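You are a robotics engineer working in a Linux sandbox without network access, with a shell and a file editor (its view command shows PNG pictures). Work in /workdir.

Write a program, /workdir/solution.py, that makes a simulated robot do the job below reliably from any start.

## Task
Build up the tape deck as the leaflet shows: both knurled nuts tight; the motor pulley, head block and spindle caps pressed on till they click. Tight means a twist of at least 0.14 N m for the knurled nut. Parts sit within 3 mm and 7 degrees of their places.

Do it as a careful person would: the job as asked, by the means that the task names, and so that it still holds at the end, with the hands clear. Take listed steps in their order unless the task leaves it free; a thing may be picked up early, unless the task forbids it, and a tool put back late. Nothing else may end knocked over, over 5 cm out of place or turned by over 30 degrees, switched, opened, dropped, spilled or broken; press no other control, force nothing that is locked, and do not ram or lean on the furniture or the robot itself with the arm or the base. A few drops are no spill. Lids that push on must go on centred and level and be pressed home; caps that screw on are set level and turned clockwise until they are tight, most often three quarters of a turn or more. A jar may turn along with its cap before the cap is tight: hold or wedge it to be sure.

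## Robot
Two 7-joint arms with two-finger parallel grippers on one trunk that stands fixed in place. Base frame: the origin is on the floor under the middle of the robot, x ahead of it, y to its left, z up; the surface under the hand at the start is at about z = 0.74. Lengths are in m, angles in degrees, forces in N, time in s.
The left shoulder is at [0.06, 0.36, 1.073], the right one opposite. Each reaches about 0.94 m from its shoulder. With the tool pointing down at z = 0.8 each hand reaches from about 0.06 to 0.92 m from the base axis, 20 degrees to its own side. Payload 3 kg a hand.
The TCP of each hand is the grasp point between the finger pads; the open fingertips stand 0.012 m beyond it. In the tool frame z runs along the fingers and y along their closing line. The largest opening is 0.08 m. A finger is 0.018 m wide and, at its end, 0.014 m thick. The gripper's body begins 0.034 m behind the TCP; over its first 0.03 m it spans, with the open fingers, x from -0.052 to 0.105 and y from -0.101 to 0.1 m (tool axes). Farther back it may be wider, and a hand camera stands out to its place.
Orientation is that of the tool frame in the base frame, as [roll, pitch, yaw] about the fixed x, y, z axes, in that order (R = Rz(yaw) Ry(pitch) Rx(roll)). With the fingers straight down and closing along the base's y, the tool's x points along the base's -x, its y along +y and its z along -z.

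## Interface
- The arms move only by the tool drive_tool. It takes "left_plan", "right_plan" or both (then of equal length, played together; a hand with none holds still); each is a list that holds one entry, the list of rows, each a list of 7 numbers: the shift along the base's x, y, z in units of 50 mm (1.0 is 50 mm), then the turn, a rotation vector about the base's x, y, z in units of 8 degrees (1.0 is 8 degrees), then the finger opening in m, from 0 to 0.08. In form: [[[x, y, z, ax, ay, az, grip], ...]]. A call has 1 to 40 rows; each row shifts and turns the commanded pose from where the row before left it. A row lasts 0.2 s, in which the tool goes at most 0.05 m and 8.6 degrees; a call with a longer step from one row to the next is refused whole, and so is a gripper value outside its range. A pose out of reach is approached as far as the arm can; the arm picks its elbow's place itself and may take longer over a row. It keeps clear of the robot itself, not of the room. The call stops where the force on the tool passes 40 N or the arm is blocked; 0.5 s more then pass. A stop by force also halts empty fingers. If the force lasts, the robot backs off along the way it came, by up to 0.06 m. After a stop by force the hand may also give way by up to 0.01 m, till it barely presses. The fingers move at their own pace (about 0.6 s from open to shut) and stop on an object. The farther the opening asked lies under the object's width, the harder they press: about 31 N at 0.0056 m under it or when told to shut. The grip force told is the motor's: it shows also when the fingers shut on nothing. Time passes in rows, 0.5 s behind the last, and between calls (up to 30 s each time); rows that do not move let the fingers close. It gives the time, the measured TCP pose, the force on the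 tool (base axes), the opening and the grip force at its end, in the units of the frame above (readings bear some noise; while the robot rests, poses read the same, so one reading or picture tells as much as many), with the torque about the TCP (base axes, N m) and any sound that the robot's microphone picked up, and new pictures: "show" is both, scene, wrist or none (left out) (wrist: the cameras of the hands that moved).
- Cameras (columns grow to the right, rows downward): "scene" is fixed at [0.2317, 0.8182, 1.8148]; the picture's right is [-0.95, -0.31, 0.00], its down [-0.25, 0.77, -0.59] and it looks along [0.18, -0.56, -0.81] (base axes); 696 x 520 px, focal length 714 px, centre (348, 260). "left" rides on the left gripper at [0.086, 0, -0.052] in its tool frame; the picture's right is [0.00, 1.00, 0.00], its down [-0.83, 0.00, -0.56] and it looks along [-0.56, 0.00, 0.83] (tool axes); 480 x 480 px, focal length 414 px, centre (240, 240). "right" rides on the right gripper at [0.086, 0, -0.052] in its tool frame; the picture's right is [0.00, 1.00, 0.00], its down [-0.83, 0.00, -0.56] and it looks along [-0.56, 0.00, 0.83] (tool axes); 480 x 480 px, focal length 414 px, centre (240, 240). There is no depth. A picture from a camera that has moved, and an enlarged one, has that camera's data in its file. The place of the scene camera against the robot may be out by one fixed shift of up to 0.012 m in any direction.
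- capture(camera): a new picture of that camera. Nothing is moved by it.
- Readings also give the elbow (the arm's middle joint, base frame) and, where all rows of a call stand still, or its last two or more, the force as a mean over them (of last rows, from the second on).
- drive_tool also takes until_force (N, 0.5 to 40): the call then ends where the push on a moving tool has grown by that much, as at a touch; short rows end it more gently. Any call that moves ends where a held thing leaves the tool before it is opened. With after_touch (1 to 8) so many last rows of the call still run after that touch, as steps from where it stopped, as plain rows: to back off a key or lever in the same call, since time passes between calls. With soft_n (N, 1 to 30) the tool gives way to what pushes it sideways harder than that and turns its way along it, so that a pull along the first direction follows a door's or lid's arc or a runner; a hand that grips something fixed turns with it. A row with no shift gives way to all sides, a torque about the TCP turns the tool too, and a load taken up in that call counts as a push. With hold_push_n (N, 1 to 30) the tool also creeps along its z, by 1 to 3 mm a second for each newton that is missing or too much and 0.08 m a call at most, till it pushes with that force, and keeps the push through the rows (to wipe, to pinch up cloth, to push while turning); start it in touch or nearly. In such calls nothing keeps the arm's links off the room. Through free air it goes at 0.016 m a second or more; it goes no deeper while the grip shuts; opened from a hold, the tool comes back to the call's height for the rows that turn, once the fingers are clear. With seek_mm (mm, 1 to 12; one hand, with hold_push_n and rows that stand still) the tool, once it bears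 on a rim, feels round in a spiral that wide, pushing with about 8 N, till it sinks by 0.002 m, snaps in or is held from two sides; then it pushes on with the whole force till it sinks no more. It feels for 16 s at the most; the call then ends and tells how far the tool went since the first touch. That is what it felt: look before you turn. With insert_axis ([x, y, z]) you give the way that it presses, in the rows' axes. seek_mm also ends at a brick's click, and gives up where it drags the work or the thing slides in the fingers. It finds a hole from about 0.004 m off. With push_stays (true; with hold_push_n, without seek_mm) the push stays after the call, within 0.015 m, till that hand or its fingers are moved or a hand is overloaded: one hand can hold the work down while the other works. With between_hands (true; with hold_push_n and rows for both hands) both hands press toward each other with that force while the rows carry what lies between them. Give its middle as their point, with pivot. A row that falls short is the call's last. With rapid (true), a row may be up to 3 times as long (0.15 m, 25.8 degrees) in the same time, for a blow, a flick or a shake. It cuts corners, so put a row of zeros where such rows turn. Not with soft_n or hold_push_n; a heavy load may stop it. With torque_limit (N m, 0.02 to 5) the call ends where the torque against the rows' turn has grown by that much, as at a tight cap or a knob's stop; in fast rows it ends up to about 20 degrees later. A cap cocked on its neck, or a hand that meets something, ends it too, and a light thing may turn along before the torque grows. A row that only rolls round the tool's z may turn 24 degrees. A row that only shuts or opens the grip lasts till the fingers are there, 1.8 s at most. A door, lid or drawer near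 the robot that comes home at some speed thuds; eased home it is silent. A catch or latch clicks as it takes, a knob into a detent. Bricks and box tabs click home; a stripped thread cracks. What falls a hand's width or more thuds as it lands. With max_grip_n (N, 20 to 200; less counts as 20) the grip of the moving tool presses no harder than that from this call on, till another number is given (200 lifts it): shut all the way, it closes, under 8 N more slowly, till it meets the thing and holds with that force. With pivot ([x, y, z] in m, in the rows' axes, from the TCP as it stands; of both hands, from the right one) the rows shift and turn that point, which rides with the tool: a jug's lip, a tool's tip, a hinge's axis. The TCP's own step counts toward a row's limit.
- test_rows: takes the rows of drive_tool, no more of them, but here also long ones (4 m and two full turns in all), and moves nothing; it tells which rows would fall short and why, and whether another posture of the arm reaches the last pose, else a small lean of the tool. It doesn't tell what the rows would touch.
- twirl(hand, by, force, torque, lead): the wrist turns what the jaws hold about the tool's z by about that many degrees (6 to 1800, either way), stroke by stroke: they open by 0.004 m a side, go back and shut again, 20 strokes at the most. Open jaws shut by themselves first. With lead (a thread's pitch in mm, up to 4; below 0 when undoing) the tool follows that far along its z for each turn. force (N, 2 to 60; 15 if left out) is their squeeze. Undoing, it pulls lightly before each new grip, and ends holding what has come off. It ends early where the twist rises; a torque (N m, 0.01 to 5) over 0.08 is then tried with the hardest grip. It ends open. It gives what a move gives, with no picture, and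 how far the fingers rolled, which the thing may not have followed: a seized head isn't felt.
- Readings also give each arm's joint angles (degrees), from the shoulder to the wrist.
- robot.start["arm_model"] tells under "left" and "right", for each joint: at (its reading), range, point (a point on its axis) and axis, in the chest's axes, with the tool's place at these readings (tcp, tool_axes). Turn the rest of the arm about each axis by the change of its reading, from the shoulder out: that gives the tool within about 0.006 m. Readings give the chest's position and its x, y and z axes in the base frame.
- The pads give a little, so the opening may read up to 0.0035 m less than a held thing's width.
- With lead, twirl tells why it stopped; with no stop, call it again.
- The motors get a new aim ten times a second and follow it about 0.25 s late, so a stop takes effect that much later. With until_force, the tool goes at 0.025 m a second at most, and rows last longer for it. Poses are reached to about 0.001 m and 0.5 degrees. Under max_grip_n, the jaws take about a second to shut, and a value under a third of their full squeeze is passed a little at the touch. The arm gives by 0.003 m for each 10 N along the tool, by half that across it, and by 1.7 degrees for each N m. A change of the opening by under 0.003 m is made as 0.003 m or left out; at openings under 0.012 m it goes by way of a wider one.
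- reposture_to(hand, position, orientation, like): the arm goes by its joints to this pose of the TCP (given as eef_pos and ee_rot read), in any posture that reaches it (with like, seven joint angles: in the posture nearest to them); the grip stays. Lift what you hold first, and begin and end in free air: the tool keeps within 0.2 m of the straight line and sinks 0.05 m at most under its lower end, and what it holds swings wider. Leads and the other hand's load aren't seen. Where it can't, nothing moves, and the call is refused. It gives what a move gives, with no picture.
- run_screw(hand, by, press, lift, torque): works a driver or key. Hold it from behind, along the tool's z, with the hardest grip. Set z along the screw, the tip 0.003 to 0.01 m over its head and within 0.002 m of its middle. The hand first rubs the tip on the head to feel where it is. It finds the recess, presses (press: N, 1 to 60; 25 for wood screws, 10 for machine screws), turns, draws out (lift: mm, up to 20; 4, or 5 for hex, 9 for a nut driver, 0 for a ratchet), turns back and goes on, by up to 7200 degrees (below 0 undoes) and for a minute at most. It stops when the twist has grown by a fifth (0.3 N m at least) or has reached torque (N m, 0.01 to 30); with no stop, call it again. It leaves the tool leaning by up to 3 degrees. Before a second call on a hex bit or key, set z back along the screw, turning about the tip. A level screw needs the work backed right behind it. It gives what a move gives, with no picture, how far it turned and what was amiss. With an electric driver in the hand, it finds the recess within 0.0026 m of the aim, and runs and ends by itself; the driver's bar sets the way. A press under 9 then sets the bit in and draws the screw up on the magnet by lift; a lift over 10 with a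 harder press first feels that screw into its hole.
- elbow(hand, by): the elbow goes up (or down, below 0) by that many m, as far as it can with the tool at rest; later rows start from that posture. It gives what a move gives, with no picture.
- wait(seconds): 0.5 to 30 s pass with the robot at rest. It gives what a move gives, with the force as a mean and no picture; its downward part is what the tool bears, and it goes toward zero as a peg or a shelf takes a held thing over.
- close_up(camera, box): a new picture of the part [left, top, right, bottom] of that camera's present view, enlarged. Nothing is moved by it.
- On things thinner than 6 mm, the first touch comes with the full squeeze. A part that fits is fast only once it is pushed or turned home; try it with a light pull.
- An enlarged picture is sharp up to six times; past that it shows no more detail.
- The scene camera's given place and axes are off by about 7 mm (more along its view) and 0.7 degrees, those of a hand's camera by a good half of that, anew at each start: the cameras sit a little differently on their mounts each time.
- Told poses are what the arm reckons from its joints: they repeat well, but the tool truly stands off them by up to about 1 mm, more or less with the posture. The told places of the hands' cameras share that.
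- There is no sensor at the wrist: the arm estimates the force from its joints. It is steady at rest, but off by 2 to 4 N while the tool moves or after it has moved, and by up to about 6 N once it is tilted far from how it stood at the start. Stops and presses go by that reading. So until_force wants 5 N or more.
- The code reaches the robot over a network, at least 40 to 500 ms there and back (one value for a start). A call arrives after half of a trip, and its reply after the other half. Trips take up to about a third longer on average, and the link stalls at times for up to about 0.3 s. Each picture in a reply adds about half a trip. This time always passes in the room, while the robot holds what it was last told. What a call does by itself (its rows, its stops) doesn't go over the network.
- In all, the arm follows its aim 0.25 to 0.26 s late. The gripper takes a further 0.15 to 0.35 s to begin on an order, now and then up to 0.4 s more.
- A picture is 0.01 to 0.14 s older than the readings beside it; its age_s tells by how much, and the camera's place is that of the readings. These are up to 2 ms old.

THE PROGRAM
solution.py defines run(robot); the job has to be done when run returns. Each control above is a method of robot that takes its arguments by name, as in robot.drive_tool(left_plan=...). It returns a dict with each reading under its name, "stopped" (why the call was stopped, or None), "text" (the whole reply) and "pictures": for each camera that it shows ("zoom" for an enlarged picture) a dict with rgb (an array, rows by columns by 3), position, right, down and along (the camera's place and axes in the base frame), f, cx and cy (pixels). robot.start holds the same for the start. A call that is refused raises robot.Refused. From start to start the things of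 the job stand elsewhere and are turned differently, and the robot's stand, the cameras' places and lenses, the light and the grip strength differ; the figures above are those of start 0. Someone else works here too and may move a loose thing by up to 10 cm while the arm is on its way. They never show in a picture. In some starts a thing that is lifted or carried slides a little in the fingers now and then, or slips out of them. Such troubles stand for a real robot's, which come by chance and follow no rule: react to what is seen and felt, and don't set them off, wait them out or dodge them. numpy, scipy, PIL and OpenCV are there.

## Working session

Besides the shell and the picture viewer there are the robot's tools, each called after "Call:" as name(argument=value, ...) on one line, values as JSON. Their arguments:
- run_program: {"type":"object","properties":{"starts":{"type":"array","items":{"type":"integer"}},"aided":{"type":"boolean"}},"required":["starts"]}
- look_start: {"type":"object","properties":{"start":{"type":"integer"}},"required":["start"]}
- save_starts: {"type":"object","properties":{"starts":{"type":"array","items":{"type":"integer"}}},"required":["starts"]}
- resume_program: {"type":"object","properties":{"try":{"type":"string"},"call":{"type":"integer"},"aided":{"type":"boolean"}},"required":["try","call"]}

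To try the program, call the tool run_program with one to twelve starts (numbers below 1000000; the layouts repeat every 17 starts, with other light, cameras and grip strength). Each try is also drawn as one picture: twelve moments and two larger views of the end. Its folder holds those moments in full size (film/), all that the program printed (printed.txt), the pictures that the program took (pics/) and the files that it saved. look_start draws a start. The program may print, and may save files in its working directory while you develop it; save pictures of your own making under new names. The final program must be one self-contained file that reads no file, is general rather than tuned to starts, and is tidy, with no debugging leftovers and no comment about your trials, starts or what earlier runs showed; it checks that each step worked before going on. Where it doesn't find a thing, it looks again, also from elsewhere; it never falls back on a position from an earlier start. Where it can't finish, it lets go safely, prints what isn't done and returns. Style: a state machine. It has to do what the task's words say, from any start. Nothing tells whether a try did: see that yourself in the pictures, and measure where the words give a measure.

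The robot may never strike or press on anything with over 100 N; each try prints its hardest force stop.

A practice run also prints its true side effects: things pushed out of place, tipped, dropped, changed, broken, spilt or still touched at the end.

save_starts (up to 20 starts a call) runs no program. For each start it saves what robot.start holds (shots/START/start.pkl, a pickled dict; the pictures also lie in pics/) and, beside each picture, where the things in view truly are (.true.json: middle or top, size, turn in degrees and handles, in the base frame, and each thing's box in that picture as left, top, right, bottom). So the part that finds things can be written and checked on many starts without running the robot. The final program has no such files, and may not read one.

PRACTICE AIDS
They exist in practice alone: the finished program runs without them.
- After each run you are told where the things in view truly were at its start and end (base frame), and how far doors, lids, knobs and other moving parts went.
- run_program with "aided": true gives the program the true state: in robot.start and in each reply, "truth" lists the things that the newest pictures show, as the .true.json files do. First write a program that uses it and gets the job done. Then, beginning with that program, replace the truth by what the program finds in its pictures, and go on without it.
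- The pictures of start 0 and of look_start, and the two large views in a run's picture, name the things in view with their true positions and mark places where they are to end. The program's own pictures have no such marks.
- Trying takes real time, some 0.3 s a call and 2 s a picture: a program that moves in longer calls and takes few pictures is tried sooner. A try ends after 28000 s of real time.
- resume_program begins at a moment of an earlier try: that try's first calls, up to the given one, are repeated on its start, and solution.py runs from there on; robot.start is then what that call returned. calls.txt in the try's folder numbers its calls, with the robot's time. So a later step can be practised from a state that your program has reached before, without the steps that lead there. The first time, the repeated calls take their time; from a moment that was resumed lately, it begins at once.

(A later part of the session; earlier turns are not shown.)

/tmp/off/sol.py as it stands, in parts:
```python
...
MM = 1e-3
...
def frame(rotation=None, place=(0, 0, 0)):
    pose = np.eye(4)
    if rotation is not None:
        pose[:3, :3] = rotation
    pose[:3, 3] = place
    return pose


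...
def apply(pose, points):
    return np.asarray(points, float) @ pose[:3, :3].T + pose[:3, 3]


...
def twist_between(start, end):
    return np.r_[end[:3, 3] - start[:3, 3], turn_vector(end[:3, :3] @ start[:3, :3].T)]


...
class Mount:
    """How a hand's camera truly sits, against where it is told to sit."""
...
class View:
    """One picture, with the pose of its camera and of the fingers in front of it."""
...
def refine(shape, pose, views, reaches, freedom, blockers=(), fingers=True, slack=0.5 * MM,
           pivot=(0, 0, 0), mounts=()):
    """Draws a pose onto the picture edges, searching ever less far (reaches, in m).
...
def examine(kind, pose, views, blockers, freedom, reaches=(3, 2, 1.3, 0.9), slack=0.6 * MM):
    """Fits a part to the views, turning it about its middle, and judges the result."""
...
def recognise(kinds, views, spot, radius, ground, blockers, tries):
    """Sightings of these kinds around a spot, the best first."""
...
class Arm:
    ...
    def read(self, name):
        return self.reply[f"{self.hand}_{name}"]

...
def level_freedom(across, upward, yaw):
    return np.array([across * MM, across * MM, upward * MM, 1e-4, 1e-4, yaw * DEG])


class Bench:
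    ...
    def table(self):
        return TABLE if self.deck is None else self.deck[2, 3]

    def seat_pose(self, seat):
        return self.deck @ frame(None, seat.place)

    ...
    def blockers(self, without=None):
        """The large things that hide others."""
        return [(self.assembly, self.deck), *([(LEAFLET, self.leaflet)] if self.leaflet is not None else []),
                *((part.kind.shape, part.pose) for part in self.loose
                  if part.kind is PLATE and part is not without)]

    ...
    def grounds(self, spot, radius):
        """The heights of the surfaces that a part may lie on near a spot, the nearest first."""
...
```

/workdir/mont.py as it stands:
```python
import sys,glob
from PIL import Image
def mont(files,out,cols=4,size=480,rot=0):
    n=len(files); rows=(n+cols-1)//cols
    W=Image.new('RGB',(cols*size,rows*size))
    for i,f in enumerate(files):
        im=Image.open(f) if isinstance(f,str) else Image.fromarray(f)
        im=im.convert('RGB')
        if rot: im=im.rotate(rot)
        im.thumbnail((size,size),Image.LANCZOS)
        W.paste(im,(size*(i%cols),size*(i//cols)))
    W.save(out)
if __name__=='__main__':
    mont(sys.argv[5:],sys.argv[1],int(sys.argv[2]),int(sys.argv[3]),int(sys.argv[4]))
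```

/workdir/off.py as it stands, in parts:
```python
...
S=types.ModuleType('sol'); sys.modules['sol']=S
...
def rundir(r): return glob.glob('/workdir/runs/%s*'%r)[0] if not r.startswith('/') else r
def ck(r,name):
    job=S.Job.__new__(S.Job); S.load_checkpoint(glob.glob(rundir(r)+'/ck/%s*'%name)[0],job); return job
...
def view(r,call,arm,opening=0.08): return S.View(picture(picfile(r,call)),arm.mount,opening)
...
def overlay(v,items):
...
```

View /workdir/v/m.png

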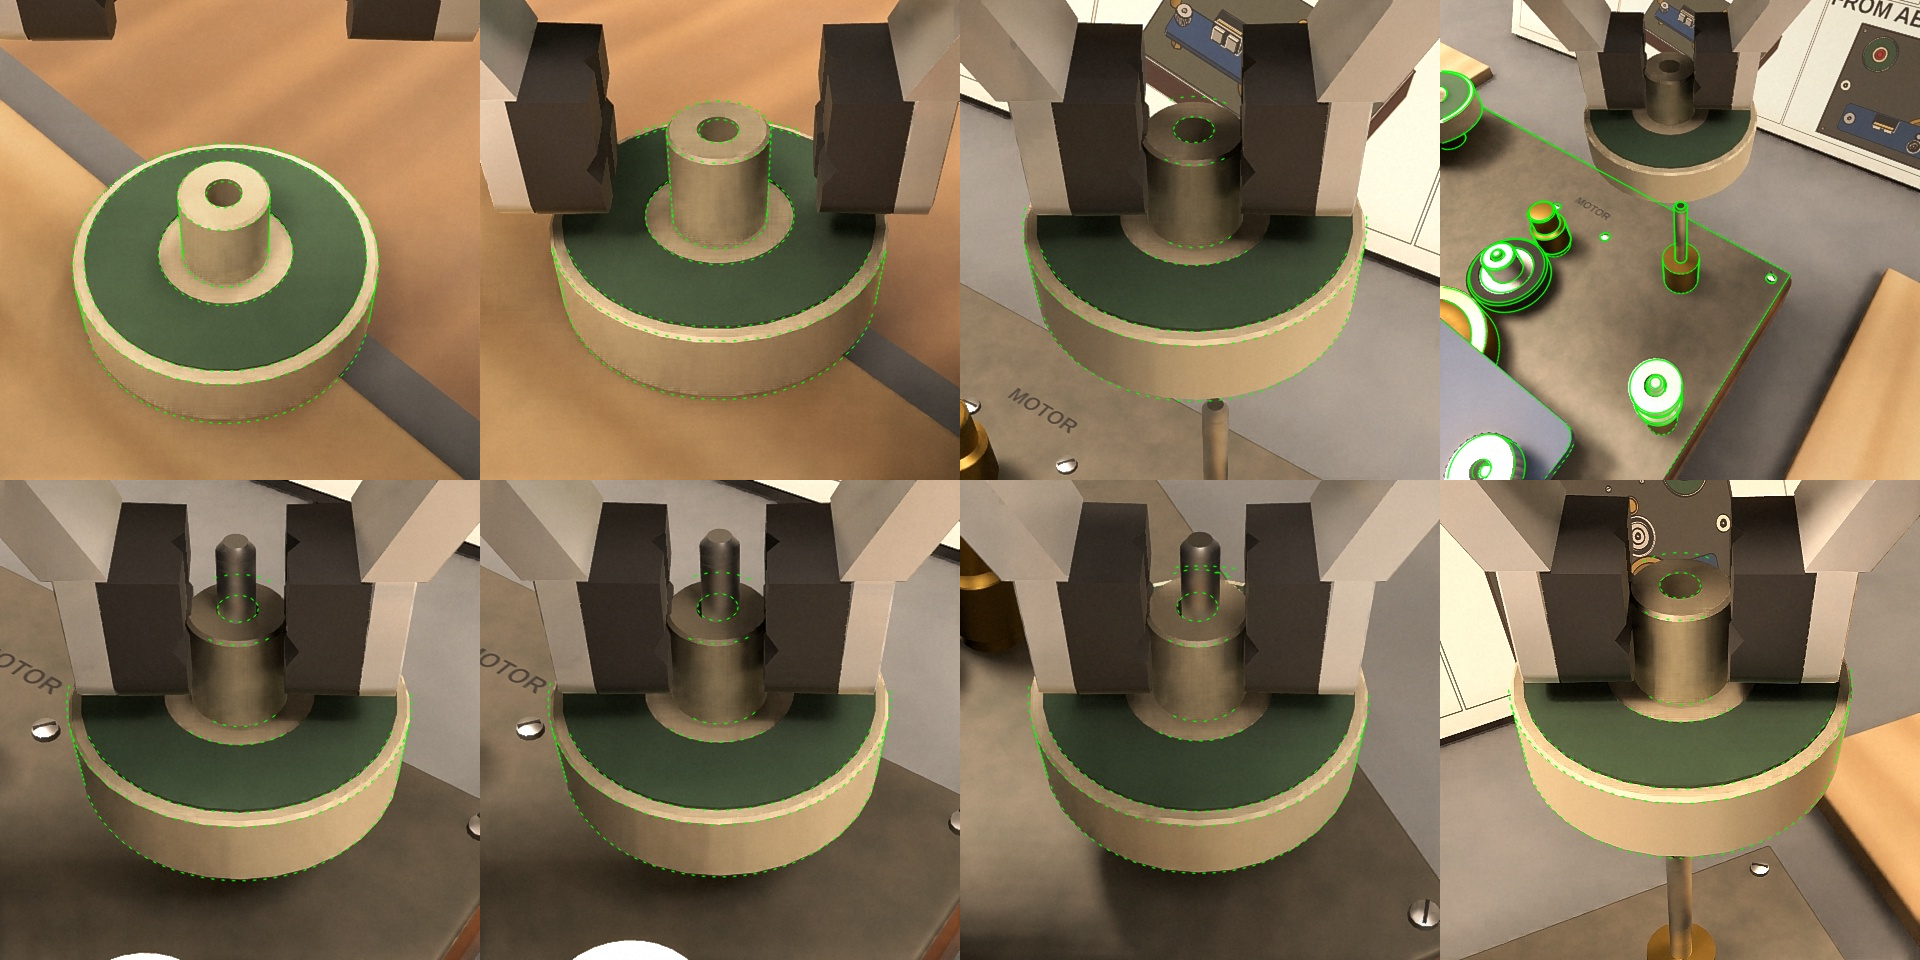

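```bash
cd /workdir/runs; cat > ../u2.py <<'E'
import re,sys,glob
for f in sorted(glob.glob(sys.argv[1])):
    L=[l.rstrip() for l in open(f) if not l.startswith('    ')]
    held=deck=proud=None; n=0
    print(f)
    for i,l in enumerate(L):
        if l.startswith('FIT'): n=0; held=None
        if l.startswith('  held') and held is None: held=l
        if l.startswith('  deck') : deck=l
        if l.startswith('  proud'): proud=l; n+=1; first=l if n==1 else first
        if l.startswith('  bottom'): bot=l
        if (l.startswith('RELEASE') or l.startswith('PRESS')) and n:
            m=re.match(r'\w+ t=\d+ (.*) (left|right) (.*)',l)
            h=re.findall(r'\[(.*?)\]',held); f3=lambda s:' '.join('%5.1f'%float(x) for x in s.split())
            print('%-8s %s %-34s n=%d first %5.1f last %5.1f xy %s| held d %s r %s | deck %s'%(m[1][:8],m[2][0],m[3],n,float(first.split()[1]),float(proud.split()[1]),f3(re.findall(r'\[(.*?)\]',proud)[0]),f3(h[0]),f3(h[1])[:11],f3(re.findall(r'\[(.*?)\]',deck)[0]))); n=0
E
python ../u2.py '022*/log.txt'; grep -h calibrated 022*/log.txt | grep -v "()$"
```

```text
022_start36/log.txt
motor pu l [ 57  26 -29 132  27  28 -21]      n=1 first   1.5 last   1.5 xy   0.1   1.0| held d  -0.2  -0.1   0.0 r   0.4  -1.0 | deck   0.2  -0.3   0.1  -0.5
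flywheel l [ 50  31 -28 119  26  34 -18]      n=1 first   0.1 last   0.1 xy   0.1   0.7| held d   0.5   0.0   0.2 r   0.3   0.4 | deck   0.2  -0.1  -0.0  -1.1
idler wh l [ 49  27 -23 129  24  26 -14]      n=2 first  21.1 last   0.6 xy  -0.5   0.5| held d  -0.0   0.1   0.5 r   0.1   0.6 | deck   0.0  -0.1  -0.1  -0.7
head pla l [ 30  32  -7 116   7  31 -68]      n=1 first  -0.7 last  -0.7 xy  -0.3   0.3| held d   0.1   0.2   0.0 r   0.2  -0.4 | deck   1.1   0.2   0.0  -2.1
knurled  r [-102  -60  126   89   54   58  -25] n=1 first   4.7 last   4.7 xy   0.6   0.2| held d   0.2   0.0  -0.1 r   0.0   0.6 | deck   0.3   0.6  -0.3  -1.0
knurled  l [ -3  26  16 124 -14  29   7]      n=2 first  10.7 last   5.1 xy  -0.8   1.6| held d   0.1   0.2  -0.1 r  -0.3   0.5 | deck  -0.6  -0.5  -0.3  -5.1
pinch ro l [ -8  34  28 116 -27  36  26]      n=1 first  -0.2 last  -0.2 xy   0.4   0.5| held d   0.0   0.2   0.2 r  -0.2  -0.3 | deck  -0.7  -0.4  -0.0  -1.0
head blo l [  3  31  22 118 -29  29  50]      n=2 first   9.5 last   1.4 xy  -1.4   0.7| held d   1.8   0.1  -0.8 r  -0.3   6.0 | deck  -0.7  -0.9  -0.4  -0.1
guide ro r [-95 -53 125 104  55  53 -35]      n=2 first  19.7 last   0.5 xy   0.1  -0.6| held d  -0.0   0.0  -0.5 r   0.4  -0.3 | deck  -0.8   0.3  -0.4   1.8
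guide ro r [-104  -74  129   54   51   70  -15] n=1 first   0.2 last   0.2 xy   0.4   0.4| held d  -0.1   0.1  -0.2 r   0.0  -0.3 | deck  -1.2   0.4   0.2  -1.3
reel tab r [-85 -54 121 108  57  55 -35]      n=2 first  12.2 last   1.0 xy  -0.1  -0.2| held d  -0.7   0.1  -0.7 r  -0.0  -3.0 | deck  -0.7   0.3   0.1  -2.6
reel tab r [-92 -66 126  76  54  66 -25]      n=2 first  12.6 last   1.2 xy   0.4  -0.5| held d  -0.6   0.0  -0.7 r   0.2  -2.8 | deck  -1.4   0.3   0.1  -2.4
spindle  r [-83 -53 119 109  58  55 -37]      n=1 first   0.6 last   0.6 xy   2.1   1.1| held d  -0.3  -0.0  -0.5 r   0.2  -0.3 | deck  -0.8   0.3   0.1  -3.3
spindle  r [-89 -65 123  78  56  65 -26]      n=1 first   0.0 last   0.0 xy   1.5   1.2| held d  -0.3   0.0  -0.7 r  -0.1  -0.3 | deck  -1.3   0.2   0.2   0.7
022_start43/log.txt
motor pu l [ 27  36  -8 109   8  35 -31]      n=1 first   1.7 last   1.7 xy   0.2  -1.1| held d  -0.2  -0.3  -0.2 r  -0.4  -1.8 | deck   0.3   0.5   0.3   0.1
flywheel l [ 12  25   8 127  -7  27   6]      n=1 first  -0.4 last  -0.4 xy   1.0  -1.0| held d   0.3  -0.3   0.5 r  -0.1   0.5 | deck  -0.2   0.5   0.2  -0.5
idler wh r [-110  -66  138   67   44   60    0] n=2 first  23.2 last   2.1 xy  -2.5  -1.3| held d   0.2   0.3   0.1 r   0.3   0.7 | deck   0.5   0.6   0.1  -2.2
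head pla l [  7  24  11 129 -10  26 -62]      n=1 first  -0.8 last  -0.8 xy   0.6  -1.2| held d   0.1  -0.4   0.2 r  -0.2  -0.1 | deck  -0.3   0.9   0.5   3.2
knurled  l [  1  20   8 135  -6  24   5]      n=1 first   5.0 last   5.0 xy   0.3  -1.2| held d   0.2  -0.3   0.0 r  -0.2   0.7 | deck  -0.1   0.4  -0.3  -2.2
knurled  l [-112  -33  141  121   37   35  -26] n=2 first  10.3 last   4.9 xy  -0.1  -0.7| held d   0.2  -0.4  -0.0 r  -0.2   0.2 | deck  -1.3   0.9  -2.5  11.9
pinch ro l [-86 -65 106 124  77  63 -42]      n=1 first  -0.1 last  -0.1 xy   0.6  -1.5| held d  -0.1  -0.3   0.3 r  -0.0  -0.3 | deck  -1.2   1.3  -1.3   5.3
head blo l [-113  -36  130  124   43   44 -193] n=2 first   7.6 last   0.9 xy   1.1  -1.1| held d   1.1  -0.3  -0.3 r  -0.0   5.0 | deck  -1.8   1.8  -2.2   9.0
guide ro l [-103  -65  106  121   77   64  -43] n=1 first   1.2 last   1.2 xy  -0.5  -1.0| held d   0.2  -0.2   0.3 r  -0.7   0.3 | deck   0.1   1.1  -0.7   3.0
guide ro r [  0  58  50  88 -50  58  23]      n=3 first   3.4 last   1.9 xy  -1.7  -0.9| held d  -0.1   0.4  -0.0 r   0.2  -0.9 | deck   0.9  -0.5   0.9  -0.6
reel tab l [-108  -76  103  106   78   74  -36] n=2 first  14.2 last   1.6 xy  -0.8  -1.9| held d  -0.5  -0.5  -0.4 r   0.2  -2.9 | deck  -0.1   1.0  -0.7   0.3
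reel tab l [-100  -82  101   94   81   80  -37] n=2 first  17.1 last   1.4 xy  -0.6  -1.0| held d  -0.7   0.0  -0.8 r  -0.9  -3.3 | deck  -0.5   0.5  -0.4   3.1
spindle  l [-106  -79   99  108   83   78  -42] n=1 first   1.4 last   1.4 xy   1.3  -1.7| held d  -0.3  -0.3  -0.7 r   0.1  -0.6 | deck  -0.1   0.8  -0.6   5.0
spindle  r [ 22  56  22  70 -22  57  12]      n=1 first   3.3 last   3.3 xy  -1.7  -0.6| held d  -0.3   0.6  -1.0 r  -0.2  -0.3 | deck   0.4  -0.5   1.1  -0.9
022_start46/log.txt
motor pu l [ 25  39  -8 104   7  37 -38]      n=1 first   1.3 last   1.3 xy   0.4   0.5| held d  -0.2   0.4   0.1 r  -0.0  -1.4 | deck   0.8   0.4   0.2   0.1
flywheel l [ 45  40 -23 103  22  40 -11]      n=1 first   0.3 last   0.3 xy  -0.0   0.3| held d  -0.0   0.2   0.3 r   0.3   0.4 | deck   0.5   0.3  -0.0   0.8
idler wh r [ 22  69  33  54 -35  63  -5]      n=1 first   0.3 last   0.3 xy   0.9  -0.3| held d  -0.5   0.2  -0.3 r  -0.7   0.3 | deck   0.0  -0.6   0.7   4.4
head pla l [ 37  37 -13 107  13  36   5]      n=1 first   0.0 last   0.0 xy   0.8   0.7| held d  -0.1   0.4  -0.1 r  -0.0   0.1 | deck   0.2   0.2  -0.0   0.1
knurled  l [ 43  24 -15 127  13  28  -9]      n=2 first  10.3 last   5.1 xy   0.4   0.7| held d   0.0   0.3  -0.2 r  -0.2   0.7 | deck   0.1   0.3   0.3   1.9
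022_start49/log.txt
motor pu r [ 24  49  18  87 -18  47  -4]      n=2 first  10.0 last   0.9 xy  -0.6   0.4| held d  -0.3   0.4   0.2 r   0.2  -0.6 | deck  -0.0  -0.3  -0.1  -0.6
flywheel r [ 18  41  17  98 -16  41  10]      n=1 first  -0.5 last  -0.5 xy  -0.2   0.7| held d   0.4   0.7   5.6 r  -0.1   0.8 | deck   0.1  -0.3   0.1  -0.6
idler wh r [ 14  48  26  92 -28  45 -20]      n=1 first  -0.7 last  -0.7 xy  -1.0   0.4| held d   0.1   0.7   0.5 r  -0.2   0.7 | deck  -0.2  -0.7   0.3   2.1
head pla l [ 58  41 -26 104  26  40  26]      n=1 first   1.8 last   1.8 xy   0.6  -1.1| held d   0.2  -0.1  -0.2 r  -0.0   0.0 | deck  -0.2   1.2   0.3  -4.9
knurled  l [ 60  30 -20 119  18  32 -14]      n=1 first   5.9 last   5.9 xy  -0.2  -0.8| held d   0.2  -0.2  -0.0 r   0.2   0.8 | deck   0.1   0.0  -0.6  -2.5
knurled  l [ 11  48  21  86 -21  48  10]      n=1 first   4.8 last   4.8 xy   0.5  -0.7| held d   0.3  -0.2  -0.2 r  -0.1   0.6 | deck  -1.0   0.7   0.1  -6.5
pinch ro l [ 12  42  23  98 -22  43 -19]      n=1 first  -0.6 last  -0.6 xy   0.3  -1.0| held d  -0.1  -0.1   0.2 r  -0.0  -0.1 | deck  -0.9   0.2   0.3 -10.5
head blo l [ 25  33  10 112 -10  35  50]      n=1 first   0.4 last   0.4 xy   0.8  -0.5| held d   0.1  -0.0  -0.2 r   0.2   0.1 | deck  -0.6   0.5   0.1  -8.3
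guide ro r [  7  32  34 121 -29  35  18]      n=2 first  19.6 last   0.1 xy  -1.1  -0.9| held d  -0.1   0.4  -1.0 r   1.2  -0.9 | deck  -0.4  -0.3  -0.5  -7.9
guide ro r [ 14  62  30  64 -31  60  12]      n=2 first  19.2 last  -0.4 xy  -1.5  -0.1| held d  -0.2   0.6  -0.8 r   0.1  -0.7 | deck  -0.7   0.2  -0.0  -7.6
reel tab r [ 10  41  37 107 -36  44  24]      n=2 first  25.1 last   1.4 xy  -1.9  -0.7| held d  -0.6   0.7  -0.6 r  -0.3  -2.5 | deck  -0.9  -0.2  -0.5  -6.5
reel tab r [ 20  64  31  59 -32  65  12]      n=2 first  15.7 last   0.6 xy  -1.5  -0.3| held d  -0.4   0.8  -0.4 r  -0.4  -3.0 | deck  -0.8  -0.1   0.2  -5.7
spindle  r [ 10  40  38 108 -35  44  23]      n=1 first   0.1 last   0.1 xy   0.3   1.0| held d  -0.4   0.7  -0.6 r  -0.2  -0.5 | deck  -1.6  -0.6   0.6  -3.3
spindle  r [ 17  64  35  62 -35  64  13]      n=1 first   0.4 last   0.4 xy   0.5   1.1| held d  -0.4   0.6  -1.0 r  -0.1  -0.8 | deck  -1.0  -0.5   0.2  -5.3
calibrated 0.7501 [0.564 0.129 0.741] ([ 1.152 -2.761 -9.3   -3.444  0.837 -2.752] [ 2.85  -1.107 -1.908 -6.523  1.633  2.674])
calibrated 0.7699 [0.609 0.181 0.741] ([-2.9   -1.756 -2.985 -3.777  0.166  0.795] [ -2.018  -3.426 -12.66    0.743  -1.456  -0.945])
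calibrated 0.7362 [0.641 0.139 0.741] ([-4.015  3.081 11.984 -4.413 -5.131  0.046] [  1.99   -0.761 -10.467   0.18    2.336   2.06 ])
calibrated 0.7152 [0.589 0.049 0.741] ([-1.4    3.438 -5.421  6.137 -4.888 -5.91 ] [ 3.711 -3.437  3.742  3.777  1.262  4.241])
```

```bash
cd /workdir; cat >> off.py <<'E'
import pickle,cv2
def oview(r,n):
    d=pickle.load(open(rundir(r)+'/o/%03d.pkl'%n,'rb')); v=S.View.__new__(S.View)
    v.rgb=cv2.imdecode(d['png'],1); v.f=d['f']; v.middle=d['middle']; v.told=d['told']; v.mount=S.Mount(d['error']); v.opening=d['opening']; v._levels={}
    return v,d['pose'],d['kind']
def opics(r,tag):
    "list of (n, state line, checkpoint call)"
    out=[]; st=call=None
    for l in open(rundir(r)+'/log.txt'):
        if l[0].isupper() and ' t=' in l: st=l.strip()
        if l.startswith('    call'): call=int(l.split()[1])
        if l.startswith('    pic') and l.split()[2]==tag: out.append((int(l.split()[1]),st,call))
    return out
E
cat > u3.py <<'E'
from off import *
r=sys.argv[1]
for n,st,call in opics(r,'deck'):
    if not st.startswith('CHECK'): continue
    job=ck(r,'%04d_CHECK'%call); b=job.bench; v,pose,_=oview(r,n)
    bl=[(job.seat.kind.shape,b.seat_pose(job.seat))]
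    f=S.refine(b.assembly,pose,[v],np.array([2,1.5,1,0.7,0.7,0.5,0.5])*1e-3,[.01,.01,.01,.02,.02,.02],bl,slack=5e-5)
    t=S.twist_between(b.deck,f.pose)
    seat=S.apply(f.pose,job.seat.place)-S.apply(b.deck,job.seat.place)
    print(st[6:70].ljust(66),'%.2f'%f.support,'seat',np.round(seat*1e3,1),'cam',np.round(seat@v.told[:3,:3]*1e3,1),'rot',np.round(t[3:]*1e3,1))
E
python u3.py 022_start43; python u3.py 022_start36
```

```text
t=172 motor pulley left [ 27  31  -9 110   6  40 -30]              0.86 seat [0.1 0.1 0.3] cam [ 0.1  0.1 -0.3] rot [ 1.6 -6.   1.3]
t=217 flywheel left [ 11  18   9 127  -5  33   4]                  0.77 seat [-0.1  0.2  0.1] cam [ 0.2 -0.1 -0.1] rot [ 3.2 -2.5  1.1]
t=282 idler wheel right [-109  -62  135   68   43   64    0]       0.79 seat [0.3 0.3 0.3] cam [0.1 0.5 0. ] rot [ 0.2  3.9 -2. ]
t=321 head plate left [  6  18  13 130  -7  32 -64]                0.70 seat [ 0.4  0.2 -0.6] cam [ 0.4 -0.5  0.4] rot [-5.4 -9.1 -1.2]
t=351 knurled nut left [  0  12   9 135  -3  31   3]               0.78 seat [ 0.7  0.5 -0.7] cam [0.6 0.1 0.9] rot [-0.8 -5.7 -2.9]
t=516 knurled nut left [ -34   20   42  135  -26   31 -149]        0.80 seat [-2.1 -0.2 -0.7] cam [0.2 1.4 1.8] rot [-6.8 -3.2 19.5]
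t=551 knurled nut left [-107  -28  135  122   31   40  -23]        0.70 seat [-0.4  0.5 -2.6] cam [ 0.3 -2.   1.8] rot [ 4.9  2.8 13.3]
t=690 knurled nut left [ -94  -42  120  120   51   48 -141]        0.71 seat [-1.   1.1 -2.7] cam [-1.5 -1.5  2.2] rot [ 7.8 -4.3  3.6]
t=762 pinch roller left [-83 -63 100 124  72  67 -41]              0.74 seat [-1.1  0.5 -1.2] cam [ 0.1 -1.7  0.3] rot [7.4 0.3 9.2]
t=897 head block left [-108  -31  123  125   37   47 -189]         0.69 seat [-2.3  1.3 -2.7] cam [-1.3  0.1  3.6] rot [ 3.9 -2.3  6.5]
t=1073 guide roller left [-100  -62  100  122   72   67  -41]      0.75 seat [-0.1  0.7 -0.6] cam [ 0.7 -0.5  0.4] rot [ 9.1 -3.3  4.2]
t=1118 guide roller right [ -2  54  52  89 -47  61  22]            0.67 seat [ 0.7 -0.4  1.2] cam [-0.8  0.8 -0.8] rot [ 1.5 -0.8 -0.8]
t=1165 reel table left [-107  -72   99  107   74   77  -35]        0.68 seat [-0.6  1.5 -0.6] cam [ 1.4 -1.   0.2] rot [16.  -6.  10.3]
t=1334 reel table left [-100  -78   98   94   78   83  -37]        0.66 seat [-0.3  0.8 -0.6] cam [ 0.6 -0.8  0.2] rot [14.2 -9.4  6.6]
t=1384 spindle cap left [-105  -76   95  108   78   80  -41]       0.66 seat [-1.9  0.7  0.3] cam [ 0.4 -1.5 -1.3] rot [ 10.2 -20.    6. ]
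t=1464 spindle cap right [ 21  51  23  71 -21  61  11]             0.64 seat [ 0.1 -0.5  1.3] cam [-0.5  0.6 -1.2] rot [ 0.6 -5.  -1.3]
t=180 motor pulley left [ 60  19 -34 133  20  33 -16]              0.74 seat [0.4 0.1 0.6] cam [ 0.2  0.6 -0.3] rot [ 2.5 -1.5  0.6]
t=225 flywheel left [ 53  25 -32 120  21  38 -14]                  0.71 seat [ 0.1  0.1 -0.4] cam [ 0.1 -0.1  0.4] rot [-4.6 21.3 -3.4]
t=273 idler wheel left [ 52  21 -28 130  18  31 -10]               0.68 seat [ 0.3 -0.2  0.1] cam [-0.1  0.3  0.1] rot [ 1.8 -0.7 -0.8]
t=311 head plate left [ 32  26 -10 117   7  36 -68]                0.69 seat [ 0.5 -0.1 -1.6] cam [ 0.4 -0.8  1.4] rot [-4.9  6.1  0.8]
t=425 knurled nut right [-100  -56  123   90   51   62  -24]       0.76 seat [ 0.1  0.9 -0.3] cam [0.7 0.4 0.6] rot [ 0.1 -1.3 -0.4]
t=598 knurled nut right [-96 -63 116  89  61  67 -22]              0.79 seat [-0.5  0.1 -0.2] cam [ 0.3 -0.4 -0. ] rot [ 0.1 -0.8 -4.7]
t=715 knurled nut left [ -4  20  19 125 -10  35   5]               0.73 seat [-0.1 -0.5 -0.2] cam [-0.5 -0.1  0.2] rot [ 0.3 -0.1 -3.5]
t=884 knurled nut left [ -29   29   43  123  -32   38 -154]        0.74 seat [ 0.6 -1.   0.2] cam [ 0.9 -0.6 -0.6] rot [-2.7  1.5 -0.5]
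t=919 pinch roller left [-10  28  31 117 -22  40  24]              0.78 seat [-0.8 -0.6 -0. ] cam [-0.7 -0.6 -0.3] rot [ 2.   3.1 -0.1]
t=961 head block left [  1  25  24 119 -24  33  47]                0.73 seat [-0.5 -1.  -0.3] cam [-1.  -0.7 -0.1] rot [2.9 4.2 1.9]
t=1010 guide roller right [-92 -50 121 104  52  57 -33]            0.71 seat [-0.6  0.4  0.1] cam [ 0.6 -0.1 -0.2] rot [-2.2  0.1 -3. ]
t=1050 guide roller right [-103  -70  127   55   50   74  -15]     0.74 seat [-1.1  0.7  0.4] cam [ 1.3  0.1 -0.4] rot [ 4.3  3.4 -0.9]
t=1092 reel table right [-82 -50 116 109  53  59 -34]              0.70 seat [-0.9  0.4 -0.1] cam [ 0.9 -0.4 -0.2] rot [ 0.4  0.5 -2.8]
t=1133 reel table right [-90 -62 123  76  52  70 -25]              0.69 seat [-1.2  0.6  0.4] cam [ 1.4  0.  -0.5] rot [-0.3  0.8 -1.1]
t=1169 spindle cap right [-80 -50 114 110  54  59 -35]             0.71 seat [-1.3  0.2  0.2] cam [ 1.  -0.6 -0.6] rot [-1.7 -1.8 -3.7]
t=1206 spindle cap right [-88 -62 120  79  54  69 -26]             0.73 seat [-1.2 -0.3  0.5] cam [ 0.8 -0.5 -0.9] rot [7.9 0.9 4.4]
```

```bash
cd /workdir; cat > u4.py <<'E'
from off import *
for s in range(0,17,2):
    st=pickle.load(open('shots/%d/start.pkl'%s,'rb'))
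    out=[]
    for h in S.HANDS:
        v=S.View(st['pictures'][h],S.Mount(),.08)
        m=S.frame(S.Rotation.from_euler('xyz',st[h+'_ee_rot'],degrees=True).as_matrix(),st[h+'_eef_pos'])
        out.append(S.twist_between(v.tool,m)*1e3)
    print(s,*out)
for r in ('022_start43','022_start36'):
  for f in sorted(glob.glob(rundir(r)+'/ck/*_CHOOSE.pkl'))[1:]:
    job=ck(r,os.path.basename(f)); a=job.arm
    t=S.twist_between(a.aim,a.measured)
    print(os.path.basename(f),a.hand,np.round(t*1e3,1),'tool',np.round(t[:3]@a.aim[:3,:3]*1e3,1),np.array(a.read('joint angles'),int))
E
python u4.py
```

```text
0 [-0.2   -0.564 -0.3    0.825  0.     1.081] [-0.423  1.041 -0.838  0.287  0.443  0.304]
2 [-0.267 -0.013 -0.045  0.928 -0.638  1.609] [ 0.156  0.954 -0.507  1.255 -1.082  1.033]
4 [ 0.006  0.676 -0.155  0.369  1.803 -0.498] [ 0.844  0.301 -0.993  0.198  1.082 -0.105]
6 [-0.423 -0.215 -0.038  0.658  0.443 -0.575] [ 0.39   0.603 -0.652  0.395  0.025 -0.209]
8 [-0.272  0.397 -0.019  1.29   1.387  0.935] [ 1.099  0.733 -0.367  0.669  1.942 -0.025]
10 [-0.527  0.459 -0.345  0.696 -1.219  2.01 ] [ 0.571  0.986 -0.583 -0.409  0.386  1.835]
12 [-0.168 -0.383 -0.412 -0.101  1.303 -0.908] [ 0.067  0.148 -0.755  0.067  0.638 -0.641]
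14 [ 0.926 -0.895 -0.257  0.392 -0.499 -0.765] [-0.181 -0.645 -0.669 -0.184 -0.361 -0.992]
16 [ 1.166  0.534 -0.157 -1.108  0.664 -0.68 ] [ 0.807 -0.482 -0.388 -1.824 -0.139 -1.008]
0158_CHOOSE.pkl left [ 0.5 -1.1 -0.4 -1.5 -1.7 -1.6] tool [-1.1 -0.4  0.4] [ 27  31  -9 110   6  40 -30]
0187_CHOOSE.pkl left [ 0.7 -1.  -0.2 -1.4 -2.3 -1.3] tool [-1.  -0.7  0.2] [ 11  18   9 127  -5  33   4]
0231_CHOOSE.pkl right [-2.3 -0.7  1.9 -1.5 -2.2 -1. ] tool [ 2.3  0.3 -1.9] [-109  -62  135   68   43   64    0]
0258_CHOOSE.pkl left [ 0.4 -1.1 -0.9 -2.5 -0.8 -2.1] tool [-1.1  0.4  0.9] [  6  18  13 130  -7  32 -64]
0297_CHOOSE.pkl left [-0.  -0.2 -0.6 -2.6 -1.8 -1. ] tool [-0.1  0.2  0.6] [ -34   20   42  135  -26   31 -149]
0337_CHOOSE.pkl left [-0.2 -1.3 -0.2 -1.1 -1.3 -2. ] tool [-1.   0.8  0.2] [ -94  -42  120  120   51   48 -141]
0384_CHOOSE.pkl left [ 0.5 -1.4 -0.1 -1.6 -2.9 -0.6] tool [-1.  -1.1  0.1] [-83 -63 100 124  72  67 -41]
0458_CHOOSE.pkl left [-0.2 -0.9 -0.  -2.1 -1.5 -1.2] tool [-0.2  0.9  0. ] [-108  -31  123  125   37   47 -189]
0542_CHOOSE.pkl right [-0.4 -0.5  2.  -2.2 -2.1 -0.6] tool [ 1.4 -0.5 -1.5] [-102   -5  127  111   17   96   22]
0586_CHOOSE.pkl left [ 0.7 -1.3  0.1 -2.5 -2.9 -1.4] tool [-0.8 -1.3 -0. ] [-100  -62  100  122   72   67  -41]
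0617_CHOOSE.pkl right [-1.  -2.   1.7 -1.6 -2.1 -2.5] tool [ 2.1 -0.9 -1.7] [ -2  54  52  89 -47  61  22]
0646_CHOOSE.pkl left [ 1.  -1.1 -0.3 -0.9 -2.3 -0.3] tool [-1.1 -1.   0.3] [-107  -72   99  107   74   77  -35]
0746_CHOOSE.pkl left [ 0.8 -1.3  0.2 -1.7 -2.3 -1. ] tool [-1.3 -0.8 -0.3] [-100  -78   98   94   78   83  -37]
0777_CHOOSE.pkl left [ 1.  -1.2  0.1 -0.8 -2.1 -1.5] tool [-1.2 -1.  -0.1] [-105  -76   95  108   78   80  -41]
0828_CHOOSE.pkl right [-1.4 -1.7  1.3 -1.4  0.  -1.4] tool [ 2.1 -0.6 -1.3] [ 21  51  23  71 -21  61  11]
0157_CHOOSE.pkl left [-0.1  0.5 -1.1 -0.7 -0.2  1.3] tool [0.3 0.4 1.1] [ 60  19 -34 133  20  33 -16]
0186_CHOOSE.pkl left [-0.4  0.5 -0.  -1.1 -1.6  0.4] tool [0.5 0.3 0. ] [ 53  25 -32 120  21  38 -14]
0217_CHOOSE.pkl left [-0.   0.8 -0.1  0.4 -1.1  1.9] tool [0.3 0.7 0.1] [ 52  21 -28 130  18  31 -10]
0242_CHOOSE.pkl left [-0.4  0.5  0.2 -1.8 -1.4  0.8] tool [ 0.5 -0.3 -0.2] [ 32  26 -10 117   7  36 -68]
0323_CHOOSE.pkl right [ 1.2  0.6 -0.6 -0.5 -0.9  2.7] tool [-1.3  0.   0.6] [-96 -63 116  89  61  67 -22]
0413_CHOOSE.pkl left [-0.7  1.1 -0.7 -0.9 -1.3  2.5] tool [-0.9 -1.   0.7] [ -29   29   43  123  -32   38 -154]
0438_CHOOSE.pkl left [ 0.3  1.  -0.4 -1.  -1.3  1.6] tool [-0.1  1.   0.4] [-10  28  31 117 -22  40  24]
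0469_CHOOSE.pkl left [-0.1  1.3 -0.2 -1.2 -1.3  1.2] tool [0.  1.3 0.2] [  1  25  24 119 -24  33  47]
0498_CHOOSE.pkl right [ 1.   0.5 -0.6 -0.6 -1.7  1.5] tool [-1.1 -0.2  0.6] [-92 -50 121 104  52  57 -33]
0525_CHOOSE.pkl right [ 1.3  0.3 -0.6 -0.1 -1.6  1.6] tool [-1.1 -0.8  0.6] [-103  -70  127   55   50   74  -15]
0552_CHOOSE.pkl right [ 0.9  0.7 -0.2  0.6 -1.6  0.9] tool [-1.1 -0.1  0.2] [-82 -50 116 109  53  59 -34]
0579_CHOOSE.pkl right [ 0.8  0.3 -0.6 -0.4 -2.2  1.3] tool [-0.8 -0.5  0.6] [-90 -62 123  76  52  70 -25]
0608_CHOOSE.pkl right [ 1.2  0.8 -0.3  0.7 -1.9  1.5] tool [-1.5 -0.2  0.3] [-80 -50 114 110  54  59 -35]
0635_CHOOSE.pkl right [ 0.6  0.6 -0.8 -0.5 -2.   1.6] tool [-0.9 -0.1  0.8] [-88 -62 120  79  54  69 -26]
```

```bash
cd /workdir/runs/022_start49; grep -v "^    call" log.txt | grep -B14 -A12 TROUBLE | cut -c1-210; cd ../022_start36;  awk '/^PICK t=926/{f=1} /^CHOOSE t=961/{f=0} f' log.txt | grep -v "  call" | cut -c1-170
```

```text
    pic 56 check
CHOOSE t=790 pinch roller left [ 10  45  23  87 -21  51 -85]
INSPECT t=790 pinch roller left [ 10  45  23  87 -21  51 -85]
  closer 2 ((pinch  89 164) (pinch  89 164) (pinch  89 158) (pinch  76 79) (pinch  89 44) (pinch  88 43) (pinch  88 40))
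  fine [709.196 177.45  751.779] [-0.032 -0.999  0.006] low 0.9859
    pic 57 inspect
    pic 58 inspect
PICK t=800 pinch roller left [  7  35   9  97  -7  48 -25]
  grasp left lean 35 yaw 108.1 w 0.0202 0.03645 held [ 2.315  0.    12.902] v 10.53
  hover 0.7147 1 [0.472 0.768 0.144]
    pic 59 hover
  bottom 0.7302 0.9995 [-0.087 -0.179  0.262]
    pic 60 bottom
  grasped 0.0234 42
TROUBLE the fingers did not shut on the part as meant
RECOVER t=819 pinch roller left [  2  47  12 101  58  26  65]
INSPECT t=824 pinch roller left [  4  33   8 107  53  32  75]
  closer 2 ((pinch  89 173) (pinch  89 173) (pinch  89 173) (pinch  89 165) (pinch  83 54) (pinch  82 51) (knurle 85 32))
  fine [709.242 177.299 752.175] [-0.027 -1.    -0.001] low 1.428
    pic 61 inspect
    pic 62 inspect
PICK t=831 pinch roller left [10 34  6 97 -5 47  2]
  grasp left lean 35 yaw 108.4 w 0.0202 0.03645 held [ 3.961  0.    14.378] v 8.901
  hover 0.7322 1 [0.044 0.668 0.152]
    pic 63 hover
  bottom 0.7463 1 [ 0.089 -0.048  0.267]
    pic 64 bottom
  grasped 0.023 42.3
TROUBLE the fingers did not shut on the part as meant
RECOVER t=850 pinch roller left [  0  47  14 102  56  24  66]
INSPECT t=854 pinch roller left [  2  32  11 108  51  31  76]
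  closer 2 ((pinch  89 177) (pinch  89 177) (pinch  89 176) (pinch  82 54) (pinch  82 53) (pinch  86 49) (knurle 85 27))
  fine [710.677 177.373 752.569] [ 0.003 -1.     0.001] low 1.823
    pic 65 inspect
    pic 66 inspect
PICK t=862 pinch roller left [ 8 35  8 97 -6 47  4]
  grasp left lean 35 yaw 110.2 w 0.0202 0.03645 held [ 2.284  0.    12.946] v 7.198
  hover 0.7221 1 [-0.323  0.666  0.261]
    pic 67 hover
  bottom 0.7438 0.9993 [ 0.027 -0.074  0.62 ]
    pic 68 bottom
PICK t=926 head block left [-33  36  42 106 -31  50 -70]
  grasp left lean 0.000518 yaw -12.43 w 0.036 0.05 held [ 0.  0. 19.] v 4.508
  hover 0.769 0.873 [-0.717 -0.404 -0.793]
    pic 83 hover
  bottom 0.7791 0.854 [0.107 0.077 0.066]
    pic 84 bottom
  grasped 0.0356 31.9
FIT t=938 head block left [-17  39  24 107 -24  38   8]
  held 0.9094 0.8732 [ 1.769  0.081 -0.788] [-0.251  5.984 -0.039] at [ 2.073  0.081 18.568]
    pic 85 held
  deck 0.7368 1.607 [-0.676 -0.944 -0.419 -0.117]
    pic 86 deck
  settle [-0.394 -0.16  -0.518] [ 0.112 -0.362 -0.322]
  reply left touch5 None [601.2  99.1 831.4] 0.0356
  proud 9.464 xy [0.219 1.122]
  reply left stopped in row 2 (left hand): it sank and bears again, or is held from two sides None [599.8  98.7 824.6] 0.0356
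  proud 1.364 xy [-1.381  0.722]
PRESS t=951 head block left [  3  31  22 118 -29  29  50]
  press 16 (-5.3 3.6 14.7) 0.8231
  press 23 (-9.4 6 21.9) 0.823
  reply left None snap [600.9  99.  821.4] 0.0356
  press 30 (-10.9 7.2 30.2) 0.8214
  eased (1.5 2 3.2) 0.8214
RELEASE t=958 head block left [  3  31  21 118 -29  28  50]
CHECK t=961 head block left [  1  25  24 119 -24  33  47]
  deck 0.7222 1.486 [-0.539 -0.944 -0.364 -0.379]
    pic 87 deck
  check 0.8797 0.882 [-0.526  0.264 -0.113] 3.044
    pic 88 check
```

```bash
cd /workdir/runs/022_start49; python /workdir/mont.py /workdir/v/m.png 4 480 180 o/057*.jpg o/059*.jpg o/060*.jpg o/068*.jpg ../022_start36/o/084*.jpg ../022_start36/o/085*.jpg ../022_start36/o/088*.jpg ../022_start43/o/$(grep -A3 "FIT t=871" ../022_start43/log.txt | awk '/pic/{printf "%03d_held.jpg",$2}'); grep -A12 "PICK t=862" log.txt | grep -v "^    "
```

```text
PICK t=862 pinch roller left [ 8 35  8 97 -6 47  4]
  grasp left lean 35 yaw 110.2 w 0.0202 0.03645 held [ 2.284  0.    12.946] v 7.198
  hover 0.7221 1 [-0.323  0.666  0.261]
  bottom 0.7438 0.9993 [ 0.027 -0.074  0.62 ]
  grasped 0.0191 41.5
FIT t=883 pinch roller left [  0  42  15 105  53  24  72]
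SET_DOWN t=883 pinch roller left [  0  42  15 105  53  24  72]
  rest lean -25 yaw -90 [0.592 0.259 0.767] tilt 30.02
```

View /workdir/v/m.png

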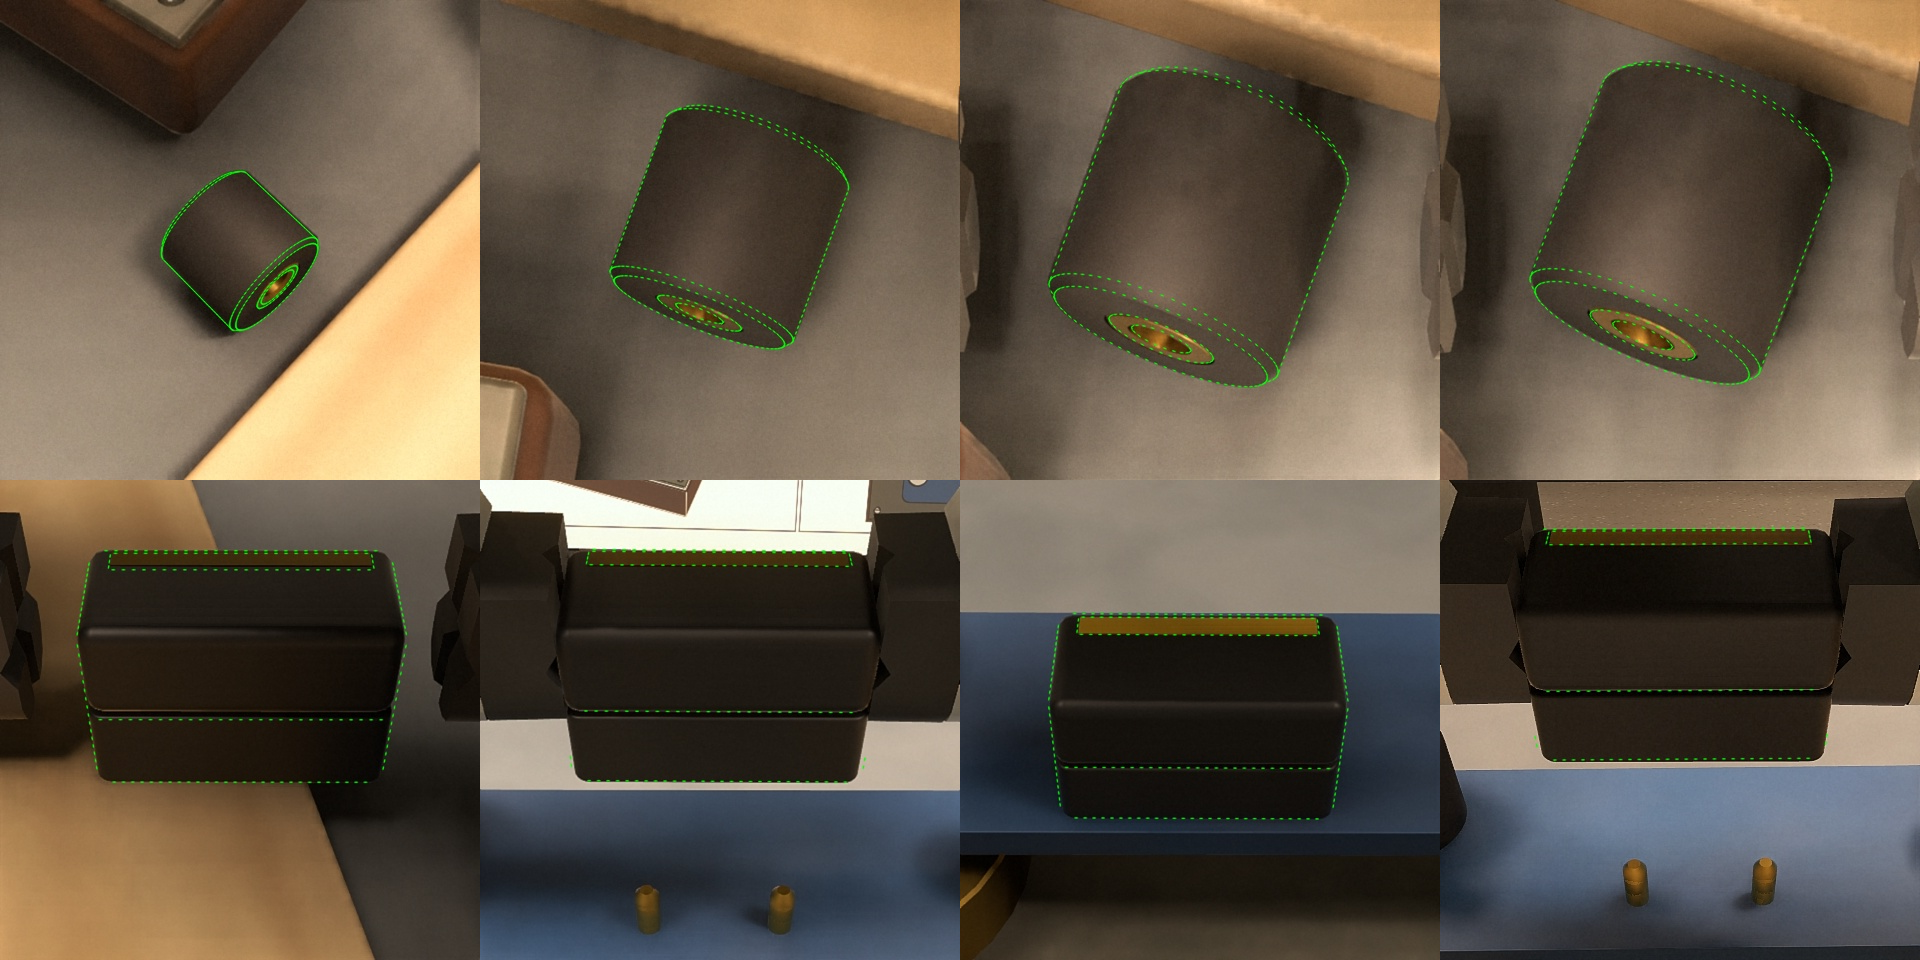

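```bash
cd /workdir
cat > u5.py <<'E'
from off import *
from mont import mont
r='022_start43'
n,st,call=[x for x in opics(r,'hover') if 't=1012' in x[1]][0]
job=ck(r,'%04d_PICK'%call); v,pose,_=oview(r,n); p=job.part; bl=job.bench.blockers(without=p); MM=1e-3
for fr in ((2,.5,2),(3,1,2),(4,1.5,2)):
    for reaches in ((5,3.5,2.5,1.5,1,.7,.5),(8,5,3.5,2.5,1.5,1,.7,.5)):
        s=S.examine(p.kind,p.pose,[v],bl,S.level_freedom(*fr),reaches,.08*MM); print(fr,reaches[0],s.support,(s.middle-p.middle)*1e3)
import time; t=time.time()
for s in S.recognise([p.kind],[v],p.middle,8*MM,job.bench.grounds(p.middle,0)[0],bl,(2,2)): print(s.support,s.tilt,(s.middle-p.middle)*1e3)
print(time.time()-t)
mont([overlay(v,[(p.kind.shape,q)]) for q in (p.pose,pose,s.pose)],'v/m.png',3)
E
python u5.py
```

```text
(2, 0.5, 2) 5 0.34698377311991546 [-0.232  2.589  0.046]
(2, 0.5, 2) 8 0.8251360164076014 [-1.868  4.084 -1.528]
(3, 1, 2) 5 0.8370096088083868 [-1.268  3.555 -2.556]
(3, 1, 2) 8 0.8371112975645221 [-1.269  3.556 -2.554]
(4, 1.5, 2) 5 0.839620418749097 [-1.049  3.362 -2.932]
(4, 1.5, 2) 8 0.8393132914399005 [-1.058  3.369 -2.915]
0.8588130484792432 0.014898998560819126 [-0.825  3.188 -3.194]
0.2783079253263968 0.7132400077312786 [ 3.545 -1.571  0.113]
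0.07701539993286133
```

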